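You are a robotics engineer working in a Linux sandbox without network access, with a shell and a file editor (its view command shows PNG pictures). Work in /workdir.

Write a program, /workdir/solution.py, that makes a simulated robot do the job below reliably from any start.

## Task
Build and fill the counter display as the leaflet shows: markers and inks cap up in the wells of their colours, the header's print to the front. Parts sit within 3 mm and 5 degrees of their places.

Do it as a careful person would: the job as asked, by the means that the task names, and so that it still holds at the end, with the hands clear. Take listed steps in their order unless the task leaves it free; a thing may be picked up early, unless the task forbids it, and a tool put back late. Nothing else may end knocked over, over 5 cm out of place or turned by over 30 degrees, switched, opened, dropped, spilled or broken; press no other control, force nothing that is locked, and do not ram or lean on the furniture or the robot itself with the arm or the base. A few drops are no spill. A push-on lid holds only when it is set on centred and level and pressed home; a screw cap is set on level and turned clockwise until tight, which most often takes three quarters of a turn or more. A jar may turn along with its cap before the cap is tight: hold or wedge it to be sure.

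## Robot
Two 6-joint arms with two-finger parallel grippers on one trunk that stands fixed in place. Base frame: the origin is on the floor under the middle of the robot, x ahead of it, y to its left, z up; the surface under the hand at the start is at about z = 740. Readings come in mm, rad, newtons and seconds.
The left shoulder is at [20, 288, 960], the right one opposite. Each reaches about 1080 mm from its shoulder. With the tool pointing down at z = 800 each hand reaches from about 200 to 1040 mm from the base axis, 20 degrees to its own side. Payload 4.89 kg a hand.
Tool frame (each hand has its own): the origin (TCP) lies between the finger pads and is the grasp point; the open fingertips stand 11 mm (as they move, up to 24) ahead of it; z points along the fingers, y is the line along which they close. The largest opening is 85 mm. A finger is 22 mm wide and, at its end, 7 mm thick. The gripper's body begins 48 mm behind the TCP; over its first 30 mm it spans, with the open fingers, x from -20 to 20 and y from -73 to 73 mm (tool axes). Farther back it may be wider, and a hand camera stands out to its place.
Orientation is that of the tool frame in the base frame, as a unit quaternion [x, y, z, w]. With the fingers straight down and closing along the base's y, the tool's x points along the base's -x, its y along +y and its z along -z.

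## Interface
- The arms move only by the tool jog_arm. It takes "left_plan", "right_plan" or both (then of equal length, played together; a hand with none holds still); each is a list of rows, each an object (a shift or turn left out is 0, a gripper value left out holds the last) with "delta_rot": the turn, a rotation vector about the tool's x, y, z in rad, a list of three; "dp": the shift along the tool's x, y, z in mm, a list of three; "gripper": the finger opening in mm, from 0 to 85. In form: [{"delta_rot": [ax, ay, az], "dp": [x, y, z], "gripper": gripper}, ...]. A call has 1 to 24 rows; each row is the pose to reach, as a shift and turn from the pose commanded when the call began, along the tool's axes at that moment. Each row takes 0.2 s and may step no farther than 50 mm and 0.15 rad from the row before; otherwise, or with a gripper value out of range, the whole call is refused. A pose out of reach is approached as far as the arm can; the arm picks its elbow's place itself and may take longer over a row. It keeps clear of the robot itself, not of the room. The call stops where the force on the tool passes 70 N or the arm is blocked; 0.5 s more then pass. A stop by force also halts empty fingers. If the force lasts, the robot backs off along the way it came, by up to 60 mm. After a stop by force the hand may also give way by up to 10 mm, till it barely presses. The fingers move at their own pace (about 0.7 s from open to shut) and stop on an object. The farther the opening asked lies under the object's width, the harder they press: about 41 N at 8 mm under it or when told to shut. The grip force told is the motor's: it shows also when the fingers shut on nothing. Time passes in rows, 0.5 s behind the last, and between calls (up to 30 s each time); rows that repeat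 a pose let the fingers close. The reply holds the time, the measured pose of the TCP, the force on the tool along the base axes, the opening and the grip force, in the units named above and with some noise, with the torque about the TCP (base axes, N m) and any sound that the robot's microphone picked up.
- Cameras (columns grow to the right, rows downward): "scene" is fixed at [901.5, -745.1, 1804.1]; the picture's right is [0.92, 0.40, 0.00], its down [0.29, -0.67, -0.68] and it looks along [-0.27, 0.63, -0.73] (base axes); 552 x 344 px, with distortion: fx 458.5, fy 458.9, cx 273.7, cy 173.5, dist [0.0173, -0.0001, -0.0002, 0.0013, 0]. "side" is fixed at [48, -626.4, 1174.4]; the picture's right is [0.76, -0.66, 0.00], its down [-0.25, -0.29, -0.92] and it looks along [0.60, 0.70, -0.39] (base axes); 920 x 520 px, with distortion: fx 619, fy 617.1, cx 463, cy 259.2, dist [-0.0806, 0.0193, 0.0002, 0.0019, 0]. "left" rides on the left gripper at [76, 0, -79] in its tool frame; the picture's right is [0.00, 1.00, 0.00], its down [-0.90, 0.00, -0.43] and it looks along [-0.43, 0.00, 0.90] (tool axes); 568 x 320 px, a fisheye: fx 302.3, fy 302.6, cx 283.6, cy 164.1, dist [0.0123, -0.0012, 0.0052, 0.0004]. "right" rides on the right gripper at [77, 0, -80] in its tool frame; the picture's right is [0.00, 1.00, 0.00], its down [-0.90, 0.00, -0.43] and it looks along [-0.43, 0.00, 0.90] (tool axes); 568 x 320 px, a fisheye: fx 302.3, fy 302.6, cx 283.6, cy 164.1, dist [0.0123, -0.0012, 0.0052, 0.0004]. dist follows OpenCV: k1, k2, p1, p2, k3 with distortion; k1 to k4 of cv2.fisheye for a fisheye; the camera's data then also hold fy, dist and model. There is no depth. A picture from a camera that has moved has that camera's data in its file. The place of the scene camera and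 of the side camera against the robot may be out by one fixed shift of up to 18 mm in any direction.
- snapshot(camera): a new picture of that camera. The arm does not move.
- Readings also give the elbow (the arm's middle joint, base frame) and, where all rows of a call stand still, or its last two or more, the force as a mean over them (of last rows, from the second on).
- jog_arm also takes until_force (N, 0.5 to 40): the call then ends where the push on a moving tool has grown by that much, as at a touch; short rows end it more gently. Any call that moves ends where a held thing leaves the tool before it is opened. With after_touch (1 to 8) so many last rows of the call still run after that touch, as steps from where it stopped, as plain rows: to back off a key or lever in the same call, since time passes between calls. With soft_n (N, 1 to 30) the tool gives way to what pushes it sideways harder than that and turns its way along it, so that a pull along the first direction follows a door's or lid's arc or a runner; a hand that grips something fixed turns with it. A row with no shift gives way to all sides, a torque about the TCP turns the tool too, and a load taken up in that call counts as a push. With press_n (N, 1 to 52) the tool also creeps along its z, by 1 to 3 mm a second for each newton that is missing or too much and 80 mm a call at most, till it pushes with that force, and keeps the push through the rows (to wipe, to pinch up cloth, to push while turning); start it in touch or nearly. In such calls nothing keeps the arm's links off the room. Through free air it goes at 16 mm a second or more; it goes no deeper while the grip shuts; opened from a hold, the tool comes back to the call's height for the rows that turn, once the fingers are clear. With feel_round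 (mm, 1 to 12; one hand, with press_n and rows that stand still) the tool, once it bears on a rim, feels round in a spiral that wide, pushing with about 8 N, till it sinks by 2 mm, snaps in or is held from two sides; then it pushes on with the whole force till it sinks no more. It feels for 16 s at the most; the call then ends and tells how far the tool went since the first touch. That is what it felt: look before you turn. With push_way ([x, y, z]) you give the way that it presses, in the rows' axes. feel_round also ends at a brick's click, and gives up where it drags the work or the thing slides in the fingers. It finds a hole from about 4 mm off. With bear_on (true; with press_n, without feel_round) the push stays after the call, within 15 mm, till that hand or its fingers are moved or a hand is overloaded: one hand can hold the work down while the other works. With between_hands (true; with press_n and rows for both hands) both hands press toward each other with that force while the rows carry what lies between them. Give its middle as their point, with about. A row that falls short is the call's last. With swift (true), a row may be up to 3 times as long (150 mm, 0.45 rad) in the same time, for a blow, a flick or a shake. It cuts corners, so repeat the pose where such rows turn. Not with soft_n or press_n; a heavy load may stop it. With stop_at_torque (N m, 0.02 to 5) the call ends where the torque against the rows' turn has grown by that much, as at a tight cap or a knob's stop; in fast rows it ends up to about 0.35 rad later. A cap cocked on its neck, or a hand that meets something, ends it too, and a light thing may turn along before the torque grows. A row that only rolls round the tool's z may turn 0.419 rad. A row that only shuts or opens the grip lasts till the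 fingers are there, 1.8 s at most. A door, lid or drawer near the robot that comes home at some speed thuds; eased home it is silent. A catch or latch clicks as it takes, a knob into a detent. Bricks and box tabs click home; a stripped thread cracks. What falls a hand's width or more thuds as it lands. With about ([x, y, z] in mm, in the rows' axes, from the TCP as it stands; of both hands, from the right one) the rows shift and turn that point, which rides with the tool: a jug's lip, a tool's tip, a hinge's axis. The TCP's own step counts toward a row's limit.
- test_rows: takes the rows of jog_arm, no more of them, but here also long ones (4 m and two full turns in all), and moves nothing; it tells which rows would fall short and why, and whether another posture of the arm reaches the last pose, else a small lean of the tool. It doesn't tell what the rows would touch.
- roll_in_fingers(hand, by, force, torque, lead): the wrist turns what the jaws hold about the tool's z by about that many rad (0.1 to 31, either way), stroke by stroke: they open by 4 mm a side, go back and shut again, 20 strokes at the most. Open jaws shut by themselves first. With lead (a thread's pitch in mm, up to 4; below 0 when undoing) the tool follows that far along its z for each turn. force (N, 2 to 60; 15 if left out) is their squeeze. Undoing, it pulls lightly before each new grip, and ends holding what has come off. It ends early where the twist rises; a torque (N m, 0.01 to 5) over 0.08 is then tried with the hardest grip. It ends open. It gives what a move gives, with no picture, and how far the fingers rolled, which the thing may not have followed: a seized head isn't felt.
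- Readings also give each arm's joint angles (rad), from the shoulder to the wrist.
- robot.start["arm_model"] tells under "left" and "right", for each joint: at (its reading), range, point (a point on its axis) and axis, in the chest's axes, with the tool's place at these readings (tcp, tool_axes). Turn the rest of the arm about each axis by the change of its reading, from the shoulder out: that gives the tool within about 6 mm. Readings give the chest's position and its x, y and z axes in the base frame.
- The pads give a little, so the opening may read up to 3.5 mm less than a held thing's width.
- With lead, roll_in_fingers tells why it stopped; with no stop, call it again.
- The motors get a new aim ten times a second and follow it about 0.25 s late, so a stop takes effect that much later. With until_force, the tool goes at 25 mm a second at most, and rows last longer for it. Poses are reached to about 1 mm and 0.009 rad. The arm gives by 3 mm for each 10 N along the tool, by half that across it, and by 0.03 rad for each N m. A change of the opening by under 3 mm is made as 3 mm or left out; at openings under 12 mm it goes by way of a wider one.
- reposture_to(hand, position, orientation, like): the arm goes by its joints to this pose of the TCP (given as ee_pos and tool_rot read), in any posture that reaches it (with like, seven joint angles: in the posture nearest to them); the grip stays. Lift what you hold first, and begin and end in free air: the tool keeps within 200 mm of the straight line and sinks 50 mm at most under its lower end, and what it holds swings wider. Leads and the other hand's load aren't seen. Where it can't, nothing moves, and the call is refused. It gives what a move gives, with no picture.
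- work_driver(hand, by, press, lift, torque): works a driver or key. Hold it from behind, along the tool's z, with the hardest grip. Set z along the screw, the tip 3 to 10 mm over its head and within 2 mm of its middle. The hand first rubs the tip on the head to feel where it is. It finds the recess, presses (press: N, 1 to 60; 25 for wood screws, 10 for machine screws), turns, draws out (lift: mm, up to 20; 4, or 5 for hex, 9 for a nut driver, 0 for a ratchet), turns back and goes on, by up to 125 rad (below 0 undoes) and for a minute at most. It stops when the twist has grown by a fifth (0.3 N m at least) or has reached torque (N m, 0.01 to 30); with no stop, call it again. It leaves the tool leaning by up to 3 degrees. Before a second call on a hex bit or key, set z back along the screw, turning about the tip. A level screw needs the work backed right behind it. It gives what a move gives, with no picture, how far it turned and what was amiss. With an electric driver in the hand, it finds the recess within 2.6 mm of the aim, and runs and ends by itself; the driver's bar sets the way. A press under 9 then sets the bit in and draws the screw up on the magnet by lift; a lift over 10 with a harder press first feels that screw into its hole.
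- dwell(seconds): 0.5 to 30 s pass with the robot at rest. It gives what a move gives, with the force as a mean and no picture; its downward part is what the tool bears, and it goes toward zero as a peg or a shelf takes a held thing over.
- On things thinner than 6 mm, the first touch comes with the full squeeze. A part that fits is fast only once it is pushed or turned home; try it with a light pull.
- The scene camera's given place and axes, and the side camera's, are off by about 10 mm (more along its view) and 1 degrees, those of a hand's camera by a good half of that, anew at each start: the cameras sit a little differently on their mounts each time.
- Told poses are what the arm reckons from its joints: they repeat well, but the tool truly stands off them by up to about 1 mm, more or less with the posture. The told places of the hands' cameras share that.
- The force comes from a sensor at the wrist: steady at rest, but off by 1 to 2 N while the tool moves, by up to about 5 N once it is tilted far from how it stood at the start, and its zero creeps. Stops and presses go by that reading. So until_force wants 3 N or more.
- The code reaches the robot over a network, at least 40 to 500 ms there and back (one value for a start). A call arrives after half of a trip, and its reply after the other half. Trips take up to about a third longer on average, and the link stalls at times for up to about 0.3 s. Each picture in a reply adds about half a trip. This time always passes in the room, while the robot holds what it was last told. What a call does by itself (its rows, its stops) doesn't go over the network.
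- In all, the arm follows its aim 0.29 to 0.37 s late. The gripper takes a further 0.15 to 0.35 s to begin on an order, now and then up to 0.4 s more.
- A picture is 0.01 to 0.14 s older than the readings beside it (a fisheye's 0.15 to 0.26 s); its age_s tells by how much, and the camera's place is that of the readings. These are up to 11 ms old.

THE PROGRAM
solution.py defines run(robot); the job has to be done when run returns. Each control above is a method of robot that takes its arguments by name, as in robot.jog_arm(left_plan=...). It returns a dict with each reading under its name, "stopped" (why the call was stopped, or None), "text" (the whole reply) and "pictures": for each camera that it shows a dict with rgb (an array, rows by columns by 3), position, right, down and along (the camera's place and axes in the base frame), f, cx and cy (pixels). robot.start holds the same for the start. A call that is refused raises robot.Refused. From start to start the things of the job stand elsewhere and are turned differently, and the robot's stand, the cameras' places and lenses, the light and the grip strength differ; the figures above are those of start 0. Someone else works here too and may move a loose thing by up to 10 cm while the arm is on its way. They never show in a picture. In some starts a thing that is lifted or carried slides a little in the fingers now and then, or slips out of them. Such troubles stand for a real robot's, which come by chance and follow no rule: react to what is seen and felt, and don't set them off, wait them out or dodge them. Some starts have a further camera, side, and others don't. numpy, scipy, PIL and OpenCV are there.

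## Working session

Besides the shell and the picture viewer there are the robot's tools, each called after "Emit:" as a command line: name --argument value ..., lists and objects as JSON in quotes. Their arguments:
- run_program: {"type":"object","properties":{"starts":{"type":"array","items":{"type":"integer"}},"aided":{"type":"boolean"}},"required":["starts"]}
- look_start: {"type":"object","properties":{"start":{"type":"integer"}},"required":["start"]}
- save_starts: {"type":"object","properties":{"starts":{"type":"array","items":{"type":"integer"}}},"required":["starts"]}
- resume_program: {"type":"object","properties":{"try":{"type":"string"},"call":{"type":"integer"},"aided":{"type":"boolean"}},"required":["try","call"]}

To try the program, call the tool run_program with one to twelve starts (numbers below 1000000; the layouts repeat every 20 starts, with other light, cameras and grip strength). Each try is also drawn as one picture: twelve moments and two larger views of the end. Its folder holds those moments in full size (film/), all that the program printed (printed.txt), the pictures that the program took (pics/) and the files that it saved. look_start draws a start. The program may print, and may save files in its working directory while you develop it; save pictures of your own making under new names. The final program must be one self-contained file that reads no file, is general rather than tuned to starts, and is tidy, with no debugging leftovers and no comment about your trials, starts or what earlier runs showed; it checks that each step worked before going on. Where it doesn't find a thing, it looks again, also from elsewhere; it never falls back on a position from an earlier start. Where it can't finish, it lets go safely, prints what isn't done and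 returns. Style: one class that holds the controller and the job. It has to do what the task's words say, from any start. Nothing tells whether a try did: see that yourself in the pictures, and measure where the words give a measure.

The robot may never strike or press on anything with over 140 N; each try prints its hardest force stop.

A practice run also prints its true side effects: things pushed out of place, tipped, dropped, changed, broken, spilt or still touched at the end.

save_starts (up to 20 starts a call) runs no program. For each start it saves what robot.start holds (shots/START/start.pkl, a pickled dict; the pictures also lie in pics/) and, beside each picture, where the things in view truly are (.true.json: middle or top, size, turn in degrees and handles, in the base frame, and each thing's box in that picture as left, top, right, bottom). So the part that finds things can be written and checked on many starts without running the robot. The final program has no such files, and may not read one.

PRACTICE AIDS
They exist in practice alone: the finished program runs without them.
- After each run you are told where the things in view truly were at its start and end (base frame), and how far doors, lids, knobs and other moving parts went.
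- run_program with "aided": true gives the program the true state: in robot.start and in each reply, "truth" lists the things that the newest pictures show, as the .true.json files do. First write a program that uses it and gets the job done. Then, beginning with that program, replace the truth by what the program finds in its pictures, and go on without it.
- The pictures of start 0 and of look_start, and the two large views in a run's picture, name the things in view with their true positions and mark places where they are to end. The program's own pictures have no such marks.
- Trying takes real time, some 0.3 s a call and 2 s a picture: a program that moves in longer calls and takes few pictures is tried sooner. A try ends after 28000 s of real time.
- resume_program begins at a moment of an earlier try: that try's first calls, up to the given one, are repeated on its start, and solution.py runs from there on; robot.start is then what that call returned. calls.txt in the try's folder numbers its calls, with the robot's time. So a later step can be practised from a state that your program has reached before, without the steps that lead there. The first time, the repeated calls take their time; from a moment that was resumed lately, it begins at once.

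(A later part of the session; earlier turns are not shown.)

```bash
cd /workdir && cat mk.sh && wc -l src/*.py && cat src/a_head.py && cat src/b_vision.py
```

```text
#!/bin/sh
cd /workdir
cat src/a_head.py src/b_vision.py src/c_motion.py src/d_job.py > final.py
cat final.py src/e_debug.py > dev.py
if [ "$1" = final ]; then cp final.py solution.py; else cp dev.py solution.py; fi
python -m pyflakes final.py 2>/dev/null; python -c "import dev"
  272 src/a_head.py
  375 src/b_vision.py
  146 src/c_motion.py
  455 src/d_job.py
   89 src/e_debug.py
 1337 total
"""Builds and fills the marker counter display.

The leaflet's order is: two cheeks, the bridge, six markers, three inks, the header.
Every part has a small solid model. Parts are found by their colours in the hand cameras'
pictures, and their poses are then fitted to the edges seen there. A held part and the base
are fitted in the same picture before the part is lowered until it touches.
Lengths are in mm and angles in degrees, but for rotation vectors.
"""
from itertools import product
from types import SimpleNamespace as Record

import cv2
import numpy as np
from scipy.optimize import least_squares
from scipy.spatial import ConvexHull
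from scipy.spatial.transform import Rotation

SIDE = dict(left=1, right=-1)
OTHER = dict(left="right", right="left")
UP = np.array([0.0, 0.0, 1.0])
DOWN = np.diag([-1.0, 1.0, -1.0, 1.0])
TABLE_Z = 740.0
SAFE_Z = TABLE_Z + 300

# The display, in the frame of its base; its front is toward -y.
BASE_TOP = 24.0
WELL_FLOOR = 6.0
BRIDGE_SEAT = 72.0
MARKER_WELLS = dict(black=-85, blue=-51, green=-17, orange=17, red=51, purple=85)
INK_WELLS = dict(black=-60, blue=0, red=60)

# Sideways shifts with which a part is tried in an opening.
OFFSETS = ((0, 0, 0), (1.7, 0, 0), (-1.7, 0, 0), (0, 1.7, 0), (0, -1.7, 0), (3.2, 0, 0), (-3.2, 0, 0))

# Weights of red, green, blue and of the least of them, whose sum is higher inside a thing of that colour.
CONTRAST = dict(
    white=(0, 0, 0, 1), black=(-0.34, -0.33, -0.33, 0), teal=(-1, 0.5, 0.5, 0),
    red=(1, -0.5, -0.5, 0), green=(-0.5, 1, -0.5, 0), blue=(-0.8, -0.2, 1, 0),
    orange=(0.8, 0.2, -1, 0), purple=(0.4, -1, 0.6, 0))
# Middle and half width of each colour's hue.
HUES = dict(teal=(187, 13), red=(1, 12), green=(138, 16), blue=(214, 14),
            orange=(27, 10), purple=(279, 24))


# ---------------------------------------------------------------- poses

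def frame(position=(0, 0, 0), yaw=0.0, pitch=0.0, roll=0.0):
    """The 4 x 4 pose at a position, turned about z, then y, then x."""
    pose = np.eye(4)
    pose[:3, :3] = Rotation.from_euler("ZYX", [yaw, pitch, roll], degrees=True).as_matrix()
    pose[:3, 3] = position
    return pose


def twist(step):
    """The pose given by a shift and a rotation vector (rad)."""
    pose = np.eye(4)
    pose[:3, :3] = Rotation.from_rotvec(step[3:]).as_matrix()
    pose[:3, 3] = step[:3]
    return pose


def untwist(pose):
    return np.r_[pose[:3, 3], Rotation.from_matrix(pose[:3, :3]).as_rotvec()]


def inverse(pose):
    back = np.eye(4)
    back[:3, :3] = pose[:3, :3].T
    back[:3, 3] = -pose[:3, :3].T @ pose[:3, 3]
    return back


def apply(pose, points):
    return np.asarray(points, float) @ pose[:3, :3].T + pose[:3, 3]


def raised(pose, rise):
    pose = pose.copy()
    pose[2, 3] += rise
    return pose


def at_height(pose, height):
    return raised(pose, height - pose[2, 3])


def unit(vectors):
    return vectors / (np.linalg.norm(vectors, axis=-1, keepdims=True) + 1e-12)


def angle(a, b):
    return np.degrees(np.arccos(np.clip(unit(a) @ unit(b), -1, 1)))


def wrap(degrees):
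    return (degrees + 180) % 360 - 180


def yaw_of(pose):
    return np.degrees(np.arctan2(pose[1, 0], pose[0, 0]))


def spun(part, pose, direction):
    """A round part's pose, turned about its axis until its y lies along a direction."""
    x, y = direction @ pose[:3, :2]
    return pose @ frame(yaw=np.degrees(np.arctan2(-x, y))) if part.round else pose


def spread(shift, turn):
    """Standard deviations of a pose: three shifts and three turns."""
    return np.r_[shift, np.radians(turn)]


# ---------------------------------------------------------------- models

def outline(half_x, half_y=None):
    """Corners of a rectangle, or of a circle if only a radius is given."""
    if half_y is None:
        turns = np.linspace(0, 2 * np.pi, 24, endpoint=False)
        return 1.006 * half_x * np.c_[np.cos(turns), np.sin(turns)]
    return np.array([(1, 1), (-1, 1), (-1, -1), (1, -1)]) * [half_x, half_y]


def solid(colour, *sections, at=(0, 0)):
    """A convex solid through level sections (z, radius) or (z, half x, half y)."""
    return hull_of(colour, np.vstack([np.c_[outline(*size) + at, np.full(len(outline(*size)), z)]
                                      for z, *size in sections]))


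def hull_of(colour, corners):
    hull = ConvexHull(corners)
    middle = (corners.min(0) + corners.max(0)) / 2
    return Record(colour=colour, corners=corners, facets=corners[hull.simplices], middle=middle,
                  planes=np.unique(hull.equations.round(5), axis=0),
                  radius=np.linalg.norm(corners - middle, axis=1).max())


def mark(colour, place, *size, hole=False):
    """A printed patch of a colour, or a hole in that colour, on the face z = 0 of place."""
    flat = outline(*size)
    return Record(colour=colour, hole=hole, facing=place[:3, 2],
                  corners=apply(place, np.c_[flat, np.zeros(len(flat))]))


def distance(piece, points):
    """How far points lie outside a solid (a lower bound); below zero inside it."""
    return (points @ piece.planes[:, :3].T + piece.planes[:, 3]).max(-1)


def skin(solids):
    """The corners of solids, and points some 8 mm apart along their edges."""
    facets = np.vstack([piece.facets for piece in solids])
    points = np.linspace(facets, np.roll(facets, 1, axis=1), 24).reshape(-1, 3)
    sparse = points[np.unique(points // 8, axis=0, return_index=True)[1]]
    return np.vstack([sparse] + [piece.corners for piece in solids])


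def probes(solids, colour):
    """Points inside the solids of a colour, and points in a shell around all solids."""
    corners = np.vstack([piece.corners for piece in solids])
    cloud = np.random.default_rng(0).uniform(corners.min(0) - 9, corners.max(0) + 9, (4000, 3))
    gaps = np.array([distance(piece, cloud) for piece in solids])
    inside = gaps[[piece.colour == colour for piece in solids]].min(0) < -1
    return cloud[inside][:64], cloud[abs(gaps.min(0) - 7) < 2][:64]


def hand_model(opening):
    """The gripper's body, the wrist, the camera and then the fingers, in the tool frame."""
    tip = 24 - 13 * (opening / 85) ** 2.5
    solids = [solid(None, (-78, 20, 48), (-48, 20, 48)),
              solid(None, (-142, 44), (-78, 44)),
              solid(None, (-290, 60), (-142, 52)),
              solid(None, (-115, 28, 24), (-70, 28, 24), at=(70, 0))]
    pad = [(11.5, y, tip + z) for y, z in ((0, 0), (7.5, 0), (0, -38), (11, -38))]
    link = [(12, 0, tip - 36), (12, 13, tip - 36), (20, 31, tip - 47), (20, 31, -66), (20, 0, -66)]
    for side, profile in product((-1, 1), (pad, link)):
        solids.append(hull_of(None, np.array([(x * k, side * (opening / 2 + y), z)
                                              for (x, y, z), k in product(profile, (-1, 1))])))
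    return solids


def base_model():
    marks = [mark("white", frame((0, 0, BASE_TOP)), 130, 70)]
    marks += [mark(c, frame((x, 10, BASE_TOP)), 14.4) for c, x in MARKER_WELLS.items()]
    marks += [mark(c, frame((x, -40, BASE_TOP)), 20.4) for c, x in INK_WELLS.items()]
    marks += [mark("white", frame((x, 10, BASE_TOP)), 3.25, 25.3, hole=True) for x in (-114, 114)]
    marks += [mark("white", frame((0, 56, BASE_TOP)), 80.4, 2.3, hole=True)]
    return Record(solids=[solid("white", (0, 130, 70), (BASE_TOP, 130, 70))], marks=marks,
                  pose=None, hidden=0)


def part_model(name, colour, solids, goal, marks=(), coloured=None, **facts):
    """A part, with its origin in the middle of its foot and its goal in the base's frame.

    hand: the hand on whose side it is laid out; rest: its foot's height over the table there;
    holder: half sizes and height of what it stands in; lying: its pose when it has fallen over;
    spins: the turns about its z that leave it the same; rims: its heights over its seat where it
    enters an opening; grip: height, yaws and favoured pitch of the tool on it; width, opening: of
    that grip.
    """
    return Record(name=name, colour=colour, solids=solids, marks=marks, goal=goal, skin=skin(solids),
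                  coloured=coloured or solids, probes=probes(coloured or solids, colour), pose=None,
                  seen=None, hidden=0, block=None, placed=False, round=len(facts["spins"]) > 2, **facts)


def cheek_model(name, x):
    solids = [solid("teal", (0, 23.8, 1.8), (3, 25, 3), (66, 25, 3)),
              solid("teal", (66, 14, 3), (73.6, 14, 3), (78, 12, 1.5))]
    return part_model(name, "teal", solids, frame((x, 10, WELL_FLOOR), 90), kind="cheek",
                      hand="left", rest=4, holder=(45, 25, 22), lying=frame((0, 0, 3), roll=90),
                      spins=(0, 180), rims=(18,), grip=(56, (90,), -10), width=50, opening=64)


def bridge_model():
    marks = [mark("teal", frame((x, 0, 6)), 10, hole=True) for x in MARKER_WELLS.values()]
    marks += [mark("teal", frame((x, 0, 6)), 3.7, 14.7, hole=True) for x in (-114, 114)]
    solids = [solid("teal", (0, 128, 24), (6, 128, 24))]
    return part_model("bridge", "teal", solids, frame((0, 10, BRIDGE_SEAT)), marks, kind="bridge",
                      hand="left", rest=16, holder=(90, 20, 5), lying=None,
                      spins=(0, 180), rims=(12,), grip=(12, (0,), 0), width=48, opening=64)


def marker_model(colour, x):
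    solids = [solid(colour, (0, 8.1), (3, 9.1), (91.3, 9.1)),
              solid("white", (91.3, 9.1), (97.3, 9.1)),
              solid(colour, (97.3, 9.3), (130, 8.7), (134.7, 7.4))]
    return part_model(f"{colour} marker", colour, solids, frame((x, 10, WELL_FLOOR)), kind="marker",
                      hand="right", rest=4, holder=(35, 35, 36), lying=frame((0, 0, 9.2), pitch=90),
                      spins=range(0, 360, 15), rims=(18, 72), grip=(116, (0,), 0), width=18.6, opening=34)


def ink_model(colour, x):
    solids = [solid(colour, (0, 14.2), (3, 15), (20.4, 15)),
              solid("white", (20.4, 15.2), (42.3, 15.2)),
              solid(colour, (42.3, 15), (45.4, 15), (52.4, 8.9)),
              solid(colour, (52.4, 8.9), (66, 8.9))]
    return part_model(f"{colour} ink", colour, solids, frame((x, -40, WELL_FLOOR)), kind="ink",
                      hand="right", rest=4, holder=(40, 40, 12), lying=frame((0, 0, 15), pitch=90),
                      spins=range(0, 360, 5), rims=(18,), grip=(52, (0,), -15), width=30, opening=46)


def header_model():
    marks = [mark("teal", frame((0, -2, 174.5), roll=90), 85.2, 19.9)]
    marks += [mark(colour, frame(((i - 2.5) * 31.5, -2, 144.6), roll=90), 15.75, 6.6)
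              for i, colour in enumerate(MARKER_WELLS)]
    solids = [solid("white", (0, 78, 1), (3, 80, 2), (18, 80, 2)),
              solid("white", (18, 100, 2), (167.5, 100, 2), (194.5, 91.6, 2), (200, 84.4, 2))]
    banner = [solid("teal", (154.6, 85, 2), (194.4, 85, 2))]
    return part_model("header", "teal", solids, frame((0, 56, WELL_FLOOR)), marks, banner, kind="header",
                      hand="left", rest=4, holder=(85, 25, 22), lying=None,
                      spins=(0,), rims=(18,), grip=(182, (0, 180), 0), width=4, opening=25)


class DisplayBuilder:
    """Sees, plans and moves. A step that goes wrong raises RuntimeError and is tried again."""

    def __init__(self, robot):
        self.robot = robot
        self.state = robot.start
        self.base = base_model()
        self.parts = [cheek_model("first cheek", -114), cheek_model("second cheek", 114), bridge_model(),
                      *(marker_model(*well) for well in MARKER_WELLS.items()),
                      *(ink_model(*well) for well in INK_WELLS.items()), header_model()]
        self.camera = {hand: inverse(self.tool(hand)) @ self.told_pose(robot.start["pictures"][hand])
                       for hand in SIDE}
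        self.mount = {hand: np.eye(4) for hand in SIDE}
        self.tint = {}
        self.wide_views = []
        self.leaflet = None
        self.load = None

    # ------------------------------------------------------------ pictures

    @staticmethod
    def told_pose(picture):
        axes = Rotation.from_matrix(np.array([picture[k] for k in ("right", "down", "along")]).T)
        return twist(np.r_[picture["position"], axes.as_rotvec()])

    def snapshot(self, hand):
        """A hand camera's picture with its corrected pose and what hides parts of it."""
        picture = self.robot.snapshot(camera=hand)["pictures"][hand]
        told, rgb = self.told_pose(picture), picture["rgb"].astype(np.float32) / 255
        fingers = [(piece, self.tool(hand)) for piece in hand_model(self.opening(hand))[4:]]
        return Record(hand=hand, told=told, pose=told @ self.mount[hand], rgb=rgb, masks={},
                      light=cv2.GaussianBlur(rgb ** 2.2, (0, 0), 0.6), lens=np.array(picture["dist"]),
                      focal=np.array([picture["f"], picture["fy"]]),
                      centre=np.array([picture["cx"], picture["cy"]]),
                      fingers=fingers, other_hand=self.hand_solids(OTHER[hand]))

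    @staticmethod
    def project(view, points, pose=None):
        seen = apply(inverse(view.pose if pose is None else pose), points)
        radius = np.hypot(seen[..., 0], seen[..., 1]) + 1e-9
        theta = np.minimum(np.arctan2(radius, seen[..., 2]), 1.4)
        bent = theta * np.polyval(np.r_[view.lens[::-1], 1], theta ** 2)
        return seen[..., :2] * (bent / radius)[..., None] * view.focal + view.centre

    @staticmethod
    def in_picture(view, pixels, border=0):
        height, width = view.rgb.shape[:2]
        return ((pixels >= border) & (pixels <= np.array([width, height]) - 1 - border)).all(-1)

    @staticmethod
    def sample(image, pixels):
        pixels = pixels.astype(np.float32)
        return cv2.remap(image, pixels[..., 0], pixels[..., 1], cv2.INTER_LINEAR,
                         borderMode=cv2.BORDER_REPLICATE)

    @staticmethod
    def entry(piece, pose, eye, points, grown=0.0):
        """Where the rays from eye enter a solid: 1 is at their points, inf a miss."""
        back = inverse(pose)
        start = apply(back, eye)
        rays = apply(back, points) - start
        hit = np.full(len(points), np.inf)
        middle = piece.middle - start
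        near = middle @ middle - (unit(rays) @ middle) ** 2 < (piece.radius + grown) ** 2
        if near.any():
            outside = piece.planes[:, :3] @ start + piece.planes[:, 3] - grown
            rate = rays[near] @ piece.planes[:, :3].T + 1e-12
            reach = -outside / rate
            first = np.where(rate < 0, reach, 0).max(1)
            last = np.where(rate > 0, reach, np.inf).min(1)
            hit[near] = np.where((first < last) & (last > 0), first, np.inf)
< truncated lines 339-410 >
...0.5)
        line = pixels[:, None] + steps[None, :, None] * normals[:, None]
        light = sum(self.sample(view.light, line + k * along[:, None]) for k in (-1, 0, 1)) / 3
        seen = (light + 1e-4) ** (1 / 2.2)
        weights = np.array([CONTRAST[colour] for colour in colours])[:, None]
        level = (np.dstack([seen, seen.min(-1)]) * weights).sum(-1) / (seen.mean(-1) + 0.3)
        fall = np.maximum(level[:, 3:-5] - level[:, 5:-3], 0.5 * (level[:, :-8] - level[:, 8:]))
        steep = np.linalg.norm(light[:, 2:-4] - light[:, 4:-2], axis=-1)
        change = np.linalg.norm(seen[:, 3:-5] - seen[:, 5:-3], axis=-1)
        peak = (steep[:, 1:-1] >= steep[:, :-2]) & (steep[:, 1:-1] > steep[:, 2:])
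        merit = np.where(peak & (fall > 0.015) & (change > 0.025), (abs(fall) * change) ** 0.3, 0)
        merit *= np.exp(-0.5 * (steps[4:-4] / reach) ** 2)
        best, rows = merit.argmax(1) + 1, np.arange(len(points))
        before, top, after = (steep[rows, best + k] for k in (-1, 0, 1))
        offset = steps[best + 3] + 0.25 * (before - after) / np.minimum(before - 2 * top + after, -1e-9)
        return normals, pixels + normals * offset[:, None], merit.max(1) > 0

    def fit(self, body, views, start, sigma, axes=None, reaches=(7, 4, 2.5, 2)):
        """Fits a body's pose to the edges in the views.

        sigma says how far it may stray from start, in the frame axes (its own if None).
        The result tells the share of the contour that lies on edges, and their count.
        """
        axes = start if axes is None else axes
        local, step = inverse(axes) @ start, np.zeros(6)
        result = failure = Record(pose=start, share=0.0, count=0, merit=0.0)
        for reach in reaches:
            matches, total = [], 0
            for view in views:
                points, tangents, outward, colours = self.contour(body, result.pose, view)
                total += len(points)
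                if len(points):
                    turn = result.pose[:3, :3].T
                    normals, edges, found = self.match_edges(
                        view, apply(result.pose, points), tangents @ turn, outward @ turn, colours, reach)
                    matches.append((view, points[found], normals[found], edges[found]))
            if sum(len(match[1]) for match in matches) < max(12, total / 4):
                return failure

            def misses(trial):
                pose = axes @ twist(trial) @ local
                return np.concatenate([((self.project(v, apply(pose, p)) - e) * n).sum(1)
                                       for v, p, n, e in matches])

            miss = misses(step)
            slope = np.array([(misses(step + n) - miss) / n.sum() for n in np.diag([0.1] * 3 + [0.001] * 3)]).T
            change = np.zeros(6)
            for scale in np.geomspace(reach / 2, max(0.4, reach / 6), 6):
                weight = min(1, 70 / len(miss)) / (1 + ((miss + slope @ change) / scale) ** 2) / (2.5 * scale) ** 2
                system = slope.T @ (slope * weight[:, None]) + np.diag(sigma ** -2.0)
                change = -np.linalg.solve(system, slope.T @ (weight * miss) + step / sigma ** 2)
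            step = step + change
            count = int((abs(misses(step)) < 0.9).sum())
            result = Record(pose=axes @ twist(step) @ local, share=count / total, count=count,
                            merit=count / total * np.sqrt(count))
        return result

    def best_fit(self, body, views, starts, sigma, axes=None):
        """The best of the fits from several starts; None unless the edges and the colour bear it out."""
        fits = [self.fit(body, views, start, sigma, axes if axes is not None else frame(start[:3, 3]))
                for start in starts]
        fits = [fit for fit in fits if fit.share > 0.42 and fit.count > 18 and self.has_colour(body, views, fit.pose)]
        return max(fits, key=lambda fit: fit.merit, default=None)

    # ------------------------------------------------------------ finding parts by colour

    def mask(self, view, colour):
        """How much each pixel is of a colour; -1 where the fingers hide it."""
        if colour not in view.masks:
            hue, saturation, value = cv2.split(cv2.cvtColor(view.rgb / self.tint[view.hand], cv2.COLOR_RGB2HSV))
            if colour == "black":
                mask = (value < 0.66 * np.percentile(value, 60)) & (saturation * value < 0.07)
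            elif colour == "white":
                mask = cv2.morphologyEx(value * (1 - saturation), cv2.MORPH_CLOSE, np.ones((5, 5)))
            else:
                middle, width = HUES[colour]
                mask = (abs(wrap(hue - middle)) < width) & (saturation > 0.25)
            mask = cv2.GaussianBlur(mask.astype(np.float32), (0, 0), 0.8)
            self.cover(mask, view, view.fingers, -1)
            mask[[0, -1]] = mask[:, [0, -1]] = -1
            view.masks[colour] = mask
        return view.masks[colour]

    def cover(self, mask, view, solids, value):
        """Sets a mask to a value where solids, given with their poses, show in a view."""
        for piece, place in solids:
            points = np.linspace(piece.facets, np.roll(piece.facets, 1, axis=1), 5).reshape(-1, 3)
            pixels = self.project(view, apply(place, points + 1.5 * np.sign(points - piece.middle)))
            if self.in_picture(view, pixels).any():
                cv2.fillConvexPoly(mask, cv2.convexHull(pixels.round().astype(np.int32)), value)

    def unexplained(self, view, part):
        """A copy of a view in which other known parts of a part's colour don't count as that colour."""
        mask = self.mask(view, part.colour).copy()
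        self.cover(mask, view, [(piece, other.pose) for other in self.parts for piece in other.coloured
                                if other is not part and other.pose is not None and piece.colour == part.colour], 0)
        return Record(**{**vars(view), "masks": {part.colour: mask}})

    def shown(self, view, colour, points):
        mask = self.mask(view, colour)
        pixels = np.clip(self.project(view, points) + 0.5, 0, np.array(mask.shape[::-1]) - 1).astype(int)
        return mask[pixels[..., 1], pixels[..., 0]]

    def has_colour(self, body, views, pose):
        """Whether a part's colour shows where a pose puts it. A white thing passes."""
        if body.solids[0].colour == "white":
            return True
        points = apply(pose, body.probes[0])
        values = np.concatenate([self.shown(view, body.colour, points[points[:, 2] > body.hidden]) for view in views])
        return values[values >= 0].sum() > 0.15 * (values >= 0).sum()

    def filled(self, views, colour, points):
        """How well the views agree that a colour is at these points, from 0 to 1."""
        values = np.array([self.shown(view, colour, points) for view in views])
        return (np.maximum(values, 0).sum(0) / np.maximum((values >= 0).sum(0), min(2, len(views)))) ** 2

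    def guesses(self, part, views, stance):
        """The poses in a stance (a pose over the origin) that best explain the part's colour."""
        core, shell = (apply(stance, points) for points in part.probes)
        middle = core.mean(0) * [1, 1, 0]
        core, shell = (points[points[:, 2] > part.hidden] - middle for points in (core, shell))
        yaws = np.arange(0, 360, 360 if part.round and stance[2, 2] > 0.9 else 6)
        spots = np.stack(np.meshgrid(np.arange(130, 900, 4.0), np.arange(-680, 680, 4.0), 0), -1).reshape(-1, 3)
        nearest = core[np.argsort(np.linalg.norm(core[:, :2], axis=1))[:3]]
        rough = self.filled(views, part.colour, spots[:, None] + nearest).mean(1)
        spots = spots[np.argsort(-rough)[:min(150000 // len(yaws), (rough > 0.1).sum())]]
        scores = np.zeros((len(spots), len(yaws)))
        for k, yaw in enumerate(yaws):
            inside, around = (self.filled(views, part.colour, spots[:, None] + apply(frame(yaw=yaw), points))
                              for points in (core[:32], shell[:32]))
            scores[:, k] = inside.mean(1) - around.mean(1)
        found = []
        while len(found) < 20 and scores.size and scores.max() > 0.08:
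            spot, k = np.unravel_index(scores.argmax(), scores.shape)
            found.append(frame(spots[spot], yaws[k]) @ frame(-middle) @ stance)
            scores[np.ix_(np.linalg.norm(spots - spots[spot], axis=1) < 14, abs(wrap(yaws - yaws[k])) < 40)] = 0
        if part.kind == "header":
            found += [pose @ frame(yaw=180) for pose in found]
        return [pose for pose in found
                if self.clearance(apply(pose, part.probes[0]), self.scenery(part), 0) > -3]

    def search(self, part, views, anywhere):
        """Looks for a part in its holder and, with anywhere, also standing or lying elsewhere."""
        views = [self.unexplained(view, part) for view in views]
        half_x, half_y, height = part.holder
        part.hidden = TABLE_Z + height
        starts = self.guesses(part, views, frame((0, 0, TABLE_Z + part.rest)))
        found = held = self.best_fit(part, views, starts, spread((4, 4, 0.6), (1, 1, 5)))
        if anywhere and not (held and held.share > 0.72):
            part.hidden = 0
            stances = [np.eye(4)] + ([] if part.lying is None else [part.lying])
            for stance, lift in product(stances, (2, 13, 24, 35)):
                starts = self.guesses(part, views, raised(stance, TABLE_Z + lift))
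                loose = self.best_fit(part, views, starts, spread((4, 4, 4), (6, 6, 6)))
                if loose and (not found or loose.merit > found.merit * (1.15 if found is held else 1)):
                    found = loose
        if found is None or found.merit < 4.2:
            return False
        part.pose, part.seen = found.pose, found.pose[:3, 3]
        if found is held:
            part.hidden = TABLE_Z + height
            part.block = solid(None, (0, half_x, half_y), (height, half_x, half_y)), at_height(found.pose, TABLE_Z)
        return True

    def leaflet_block(self, views):
        """The wedge that the leaflet's stand takes up, and its pose; None if no such white face shows."""
        def on_face(across, heights):
            return [(x, 0.53 * z, z) for x, z in product(across, heights)]

        across, heights = np.linspace(-195, 195, 12), (20, 60, 100, 140)
        within = on_face(across, (7,)) + on_face((-202, 202), heights)
        without = on_face(across, (-7,)) + on_face((-218, 218), heights)
        xs = np.arange(self.base.pose[0, 3] + 60, 1000, 6)
        spots = np.stack(np.meshgrid(xs, np.arange(-450, 450, 8), TABLE_Z), -1).reshape(-1, 1, 3)
        best, pose = 0.04, None
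        for yaw in range(-126, -53, 3):
            inside, outside = (np.array([self.shown(view, "white", spots + apply(frame(yaw=yaw), points))
                                         for view in views]) for points in (within, without))
            score = np.where((inside >= 0) & (outside >= 0), np.clip(inside - outside, -0.15, 0.15), 0).mean((0, 2))
            if score.max() > best:
                best, pose = score.max(), frame(spots[score.argmax(), 0], yaw)
        corners = on_face((-215, 215), (0, 265)) + list(product((-215, 215), (195,), (0, 265)))
        return None if pose is None else (hull_of(None, np.array(corners)), pose)

    # ------------------------------------------------------------ finding the base

    def table_plan(self, view, xs, ys):
        """A view as seen from straight above, at the height of the base's top, and its median colour."""
        grid = np.stack([*np.meshgrid(xs, ys), np.full((len(ys), len(xs)), TABLE_Z + BASE_TOP)], -1)
        pixels = self.project(view, grid)
        plan, shown = self.sample(cv2.GaussianBlur(view.rgb, (0, 0), 1), pixels), self.in_picture(view, pixels)
        grey = np.median(plan[shown], axis=0)
        return np.where(shown[..., None], plan / grey, 1), grey

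    def base_guesses(self, view):
        """Poses at which the base's top correlates best with a view."""
        cell, half = 2.5, 64
        xs, ys = np.arange(100, 900, cell), np.arange(-560, 560, cell)
        plan, grey = self.table_plan(view, xs, ys)
        self.tint.setdefault(view.hand, grey / grey.mean())
        paints = dict(white=(0.6, 0.6, 0.6), black=(0.35, 0.35, 0.35), blue=(0.4, 0.9, 1.5),
                      green=(0.5, 1.25, 0.7), orange=(1.6, 1.1, 0.5), red=(1.5, 0.5, 0.5),
                      purple=(0.85, 0.5, 1.1))
        fine = np.ones((8 * half, 8 * half, 3), np.float32)

        def paint(corners, colour):
            spots = np.round(corners[:, :2] * 4 / cell + 4 * half - 0.5).astype(np.int32)
            cv2.fillConvexPoly(fine, spots, colour)

        paint(outline(130, 70), (1.6, 1.6, 1.6))
        for patch in self.base.marks[1:]:
            paint(patch.corners, paints[patch.colour])
            if not patch.hole:
                paint(0.72 * patch.corners + 0.28 * patch.corners.mean(0), (0.7, 0.7, 0.7))

        def features(image):
            image = cv2.GaussianBlur(image.astype(np.float32), (0, 0), 1)
            level = image.mean(-1, keepdims=True)
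            image = level + 2.5 * (image - level)
            return image - cv2.GaussianBlur(image, (0, 0), 8)

        pattern = features(cv2.resize(fine, (2 * half, 2 * half), interpolation=cv2.INTER_AREA))
        plan = features(plan)
        guesses = []
        for yaw in range(0, 360, 5):
            turn = cv2.getRotationMatrix2D((half - 0.5, half - 0.5), -yaw, 1)
            score = cv2.matchTemplate(plan, cv2.warpAffine(pattern, turn, pattern.shape[:2]), cv2.TM_CCORR)
            _, best, _, (col, row) = cv2.minMaxLoc(score)
            guesses.append((best, xs[col] + (half - 0.5) * cell, ys[row] + (half - 0.5) * cell, yaw))
        return [frame((x, y, TABLE_Z), yaw) for _, x, y, yaw in sorted(guesses, reverse=True)[:4]]

    def solve_mount(self, sightings):
        """A camera's true place on its hand, from the base's poses fitted in several views.

        Returns the correction, the base's pose and the worst view's miss in pixels.
        """
        spots = np.array(list(product((-110, 0, 110), (-50, 50), (BASE_TOP,))))
        seen = [self.project(view, apply(pose, spots)) for view, pose in sightings]
        first = sightings[0][1]
        flat = frame((*first[:2, 3], TABLE_Z), yaw_of(first))

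        def misses(x):
            points = apply(flat @ twist(x[6:]), spots)
            return np.array([self.project(view, points, view.told @ twist(x[:6])) - pixels
                             for (view, _), pixels in zip(sightings, seen)])

        sigma = np.r_[spread((10, 10, 15), (1, 1, 1)), spread((99, 99, 1), (0.05, 0.05, 99))]
        x = least_squares(lambda x: np.r_[misses(x).ravel() / 0.7, x / sigma], np.zeros(12), x_scale=sigma).x
        worst = np.sqrt((misses(x) ** 2).sum(-1).mean(-1)).max()
        return twist(x[:6]), flat @ twist(x[6:]), worst
```

```bash
cd /workdir && cat src/c_motion.py && cat src/e_debug.py
```

```text
    # ------------------------------------------------------------ moving

    def tool(self, hand):
        turn = Rotation.from_quat(self.state[f"{hand}_tool_rot"]).as_rotvec()
        return twist(np.r_[self.state[f"{hand}_ee_pos"], turn])

    def opening(self, hand):
        return self.state[f"{hand}_opening"]

    def force(self, hand):
        return np.array(self.state[f"{hand}_contact_force"])

    def hand_solids(self, hand):
        return [(piece, self.tool(hand)) for piece in hand_model(self.opening(hand))]

    @staticmethod
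    def middle_yaw(hand, pose):
        """The tool's yaw at which the last joint is in the middle of its range."""
        arm = apply(pose, (0, 0, -240))[:2] - (60, 420 * SIDE[hand])
        return np.degrees(np.arctan2(arm[1], arm[0]) + SIDE[hand] * np.arcsin(min(1, 134 / np.linalg.norm(arm))))

    def coordinates(self, hand, pose):
        """Position, yaw, pitch and roll of a tool pose, with the yaw that the wrist can reach."""
        yaw, pitch, roll = Rotation.from_matrix((pose @ DOWN)[:3, :3]).as_euler("ZYX", degrees=True)
        middle = self.middle_yaw(hand, pose)
        return np.r_[pose[:3, 3], middle + wrap(yaw - middle), pitch, roll]

    def path(self, hand, start, end, step, turn):
        """Tool poses on the straight way from start to end, at most a step and a turn apart."""
        first, last = self.coordinates(hand, start), self.coordinates(hand, end)
        count = int(max(np.linalg.norm((last - first)[:3]) / step, abs(last - first)[3:].sum() / turn)) + 1
        return [frame(x[:3], *x[3:]) @ DOWN for x in np.linspace(first, last, count + 1)[1:]]

    def rows(self, hand, poses):
        """Poses as rows, with rotation vectors that run on past half a turn."""
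        rows, turn = [], np.zeros(3)
        for pose in poses:
            step = untwist(inverse(self.tool(hand)) @ pose)
            turn = min((step[3:], step[3:] - 2 * np.pi * unit(step[3:])), key=lambda v: np.linalg.norm(v - turn))
            rows.append(dict(dp=step[:3].tolist(), delta_rot=turn.tolist()))
        return rows

    def reachable(self, hand, pose):
        """Whether the arm can come over a pose from where it is, and down to it."""
        start, height = self.tool(hand), max(SAFE_Z, pose[2, 3])
        over = at_height(start, max(height, start[2, 3]))
        poses = [over, *self.path(hand, over, at_height(pose, height), 300, 60), pose]
        return "every row is in reach" in self.robot.test_rows(**{f"{hand}_plan": self.rows(hand, poses)})["text"]

    def jog(self, hand, rows, **options):
        """Runs rows, and notices if a held part has gone."""
        self.state = self.robot.jog_arm(**{f"{hand}_plan": rows}, **options)
        load = self.load
        if load:
            load.part.pose = self.tool(load.hand) @ load.in_hand
            if self.opening(load.hand) < load.opening - 2.5:
                load.part.seen, load.part.pose, self.load = load.part.pose[:3, 3], None, None
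                raise RuntimeError("it slipped out of the fingers")

    def set_fingers(self, hand, opening):
        if abs(self.opening(hand) - opening) > 2:
            self.jog(hand, [dict(gripper=opening)])
            self.jog(hand, [dict(gripper=opening)])

    def move(self, hand, target, step=45, touch=None):
        """Moves straight to a pose. With touch (N) it stops at a contact and tells if there was one."""
        poses = self.path(hand, self.tool(hand), target, step, 8)
        while poses:
            now, poses = poses[:20], poses[20:]
            self.jog(hand, self.rows(hand, now + now[-1:]), **(dict(until_force=touch) if touch else {}))
            if self.state["stopped"] and touch:
                return True
            if self.state["stopped"] or np.linalg.norm((self.tool(hand) - now[-1])[:3, 3]) > 8:
                raise RuntimeError(f"the {hand} arm fell short ({self.state['stopped'] or 'out of reach'})")
        return False

    def line_up(self, hand, target, point=(0, 0, 0)):
        """Moves sideways until a point of the tool frame is over where the target pose has it."""
        for _ in range(4):
            now = self.tool(hand)
            miss = np.linalg.norm((apply(now, point) - apply(target, point))[:2])
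            if miss < 0.5 and np.linalg.norm(untwist(inverse(now) @ target)[3:]) < 0.012:
                break
            self.move(hand, at_height(target, now[2, 3]), step=15)

    def feel_for_opening(self, hand):
        """Presses a held part down and moves it round in a small spiral until it sinks in."""
        down = self.tool(hand)[:3, :3].T @ -UP
        self.jog(hand, [dict(dp=[0, 0, 0])] * 2, press_n=15, feel_round=4, push_way=down.tolist())

    def obstacles(self, hand, part):
        """The solids that a hand which handles a part has to keep off."""
        blocks = [other.block for other in self.parts] + [self.leaflet]
        return self.scenery(part) + [block for block in blocks if block] + self.hand_solids(OTHER[hand])

    @staticmethod
    def clearance(points, obstacles, enough):
        """The least gap between points and the table or the obstacles, but at most enough."""
        least = min(enough, points[:, 2].min() - TABLE_Z)
        for piece, pose in obstacles:
            near = np.linalg.norm(points - apply(pose, piece.middle), axis=1) < piece.radius + enough
            if near.any():
                least = min(least, distance(piece, apply(inverse(pose), points[near])).min())
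        return least

    def travel(self, hand, target):
        """Goes up and across to above a pose, just high enough to clear everything known."""
        start, body = self.tool(hand), skin(hand_model(self.opening(hand)))[::3]
        part = self.load.part if self.load and self.load.hand == hand else None
        if part:
            body = np.vstack([body, apply(self.load.in_hand, part.skin)])
        lowest = max(start[2, 3], target[2, 3])
        start, end = at_height(start, lowest), at_height(target, lowest)
        swept = np.vstack([apply(pose, body) for pose in [start] + self.path(hand, start, end, 20, 8)])
        obstacles = self.obstacles(hand, part)
        for rise in range(0, 330, 15):
            if self.clearance(swept + rise * UP, obstacles, 30) >= 30:
                break
        else:
            raise RuntimeError(f"the {hand} hand has no free way")
        if lowest + rise > self.tool(hand)[2, 3] + 2:
            self.move(hand, raised(start, rise), step=30)
        self.move(hand, raised(end, rise))

    def park(self, hand):
        """Takes a hand out of the way, high on its own side."""
        target = frame((380, 430 * SIDE[hand], SAFE_Z + 40)) @ DOWN
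        if np.linalg.norm((self.tool(hand) - target)[:2, 3]) > 10:
            self.travel(hand, target)

    def look(self, hand, spot, yaw, pitch, away):
        """A view of a spot from a safe height, or None if the hand can't get there."""
        pose = frame(spot, yaw, pitch) @ DOWN
        eye, along = self.camera[hand][:3, 3], self.camera[hand][:3, 2]
        pose[:3, 3] -= pose[:3, :3] @ (eye + away * along)
        along = pose[:3, :3] @ along
        pose[:3, 3] += along * max(0, SAFE_Z - pose[2, 3]) / along[2]
        body = apply(pose, skin(hand_model(85)))
        if self.clearance(body, self.hand_solids(OTHER[hand]), 70) < 70 or not self.reachable(hand, pose):
            return None
        self.travel(hand, pose)
        if self.tool(hand)[2, 3] > pose[2, 3] + 3:
            self.move(hand, pose)
        self.set_fingers(hand, 85)
        return self.snapshot(hand)



# ================================================================ development only
import pickle, time, traceback
BIAS = 0


class Recorder:
    def __init__(s, robot):
        s.r = robot; s.Refused = robot.Refused; s.start = robot.start; s.log = [('start', {}, s.pack(robot.start))]; s.truth = []
    def pack(s, r):
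        r = {k: v for k, v in r.items() if k != 'text' or 'time_s' not in r}
        r['pictures'] = {k: dict(p, rgb=cv2.imencode('.png', p['rgb'])[1]) for k, p in r.get('pictures', {}).items() if k in SIDE}
        return r
    def __getattr__(s, name):
        def call(**kw):
            r = getattr(s.r, name)(**kw)
            if 'truth' in r: s.truth = r['truth']
            s.log.append((name, kw, s.pack(r))); return r
        return call


class Debug(DisplayBuilder):
    lines = []; biased = None
    def say(s, *a):
        s.lines.append(f"[{len(s.robot.log)} {s.state['time_s']:.0f}s] " + ' '.join(str(x) for x in a))
    def true_of(s, part, pose):
        key = dict(cheek='cheek', bridge='bridge', header='header', marker=part.colour + ' refill marker', ink=part.colour + ' ink refill')[part.kind]
        c = apply(pose, (part.skin.min(0) + part.skin.max(0)) / 2)
        T = [t for t in s.robot.truth if key in t['name']]
        if not T: return ''
        t = min(T, key=lambda t: np.linalg.norm(c - t['centre']))
        return f"err {(c - t['centre']).round(1)} tilt {angle(pose[:3, 2], UP):.1f}/{t['tilt']}"
    def best_fit(s, body, views, starts, sigma, axes=None):
        r = super().best_fit(body, views, starts, sigma, axes)
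        import sys
        who = sys._getframe(1).f_code.co_name
        if r is None and who != 'search':
            q = s.fit(body, views, starts[0], sigma, axes); s.say('  ', who, body.name, 'NONE', round(q.share, 2), q.count, s.has_colour(body, views, q.pose), s.true_of(body, starts[0]))
        elif r is not None: s.say('  ', who, body.name, len(starts), round(r.share, 2), r.count, s.true_of(body, r.pose))
        return r
    def fit_base(s, view, start, sigma):
        r = super().fit_base(view, start, sigma)
        s.say('   base', view.hand, round(r.share, 2), r.count, r.pose[:3, 3].round(1), round(yaw_of(r.pose), 1)); return r
    def move(s, hand, target, step=45, touch=None):
        if BIAS and touch == 13 and s.tries == 0 and s.biased is not None: target = at_height(s.biased, target[2, 3]); s.biased = None
        r = super().move(hand, target, step, touch)
        if touch and (r or step < 3): s.say('  touch' if r else '  notouch', (s.tool(hand) - target)[:3, 3].round(1), s.state[hand + '_contact_force'], s.state['stopped'] if r and 'as was asked' not in s.state['stopped'] else '')
        if touch == 13: s.tries += 1
        return r
    def measure_grip(s, views):
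        r = super().measure_grip(views); x = s.load.slid
        s.say('   slide', round(x, 1), untwist(s.load.in_hand)[:3].round(1), 'y', round(apply(s.load.in_hand, (0, 0, s.load.part.grip[0]))[1], 2))
        if abs(x) > 3 and f'slid{x:.0f}' not in s.notes: s.notes.append(f'slid{x:.0f}')
        return r
    def lift(s):
        p = (s.force(s.load.hand) - s.load.free_force).round(1); s.say('  push', p)
        if np.linalg.norm(p[:2]) > 1.5: s.notes.append(f'push{np.linalg.norm(p[:2]):.0f}')
        super().lift()
    def choose_grasp(s, part):
        t = time.process_time(); r = super().choose_grasp(part); s.say('  grasp', r[0], s.coordinates(*r).round(), round(time.process_time() - t, 1)); return r
    def install(s, part):
        s.say('INSTALL', part.name); s.tries = 0; s.notes = []
        super().install(part)
        off = inverse(s.base.pose @ part.goal) @ part.pose
        s.say('DONE', part.name, s.tries, off[:3, 3].round(1), off[:2, 2].round(3) * 57)
        if s.tries > 1 or s.notes: print(part.name, 'tries', s.tries, *s.notes)
    def let_go(s, side):
        part = s.load.part
        super().let_go(side)
        if part.kind == 'header': s.notes.append(f'lean{(inverse(s.base.pose) @ part.pose)[1, 2] * 57.3:.1f}')
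    def feel_for_opening(s, hand):
        a = s.tool(hand); t = s.state['time_s']; super().feel_for_opening(hand); m = (s.tool(hand) - a)[:3, 3].round(1)
        s.say('  feel', m, round(s.state['time_s'] - t), s.state[hand + '_contact_force'], (s.state['stopped'] or '')[28:90]); s.notes.append(f'feel{m[2]:.0f}')
    def line_up(s, hand, target, point=(0, 0, 0)):
        if BIAS and np.any(point) and s.tries == 0:
            t = np.random.default_rng(len(s.robot.log)).uniform(0, 6.3); target = frame((BIAS * np.cos(t), BIAS * np.sin(t), 0)) @ target; s.biased = target
        super().line_up(hand, target, point)
    def clear_hands(s):
        import sys
        s.say('CLEAR'); super().clear_hands()


def run(robot):
    np.set_printoptions(suppress=True)
    r = Recorder(robot); d = Debug(r)
    try: d.build()
    finally:
        pickle.dump(r.log, open('log.pkl', 'wb')); open('trace.txt', 'w').write('\n'.join(d.lines) + '\n')
```

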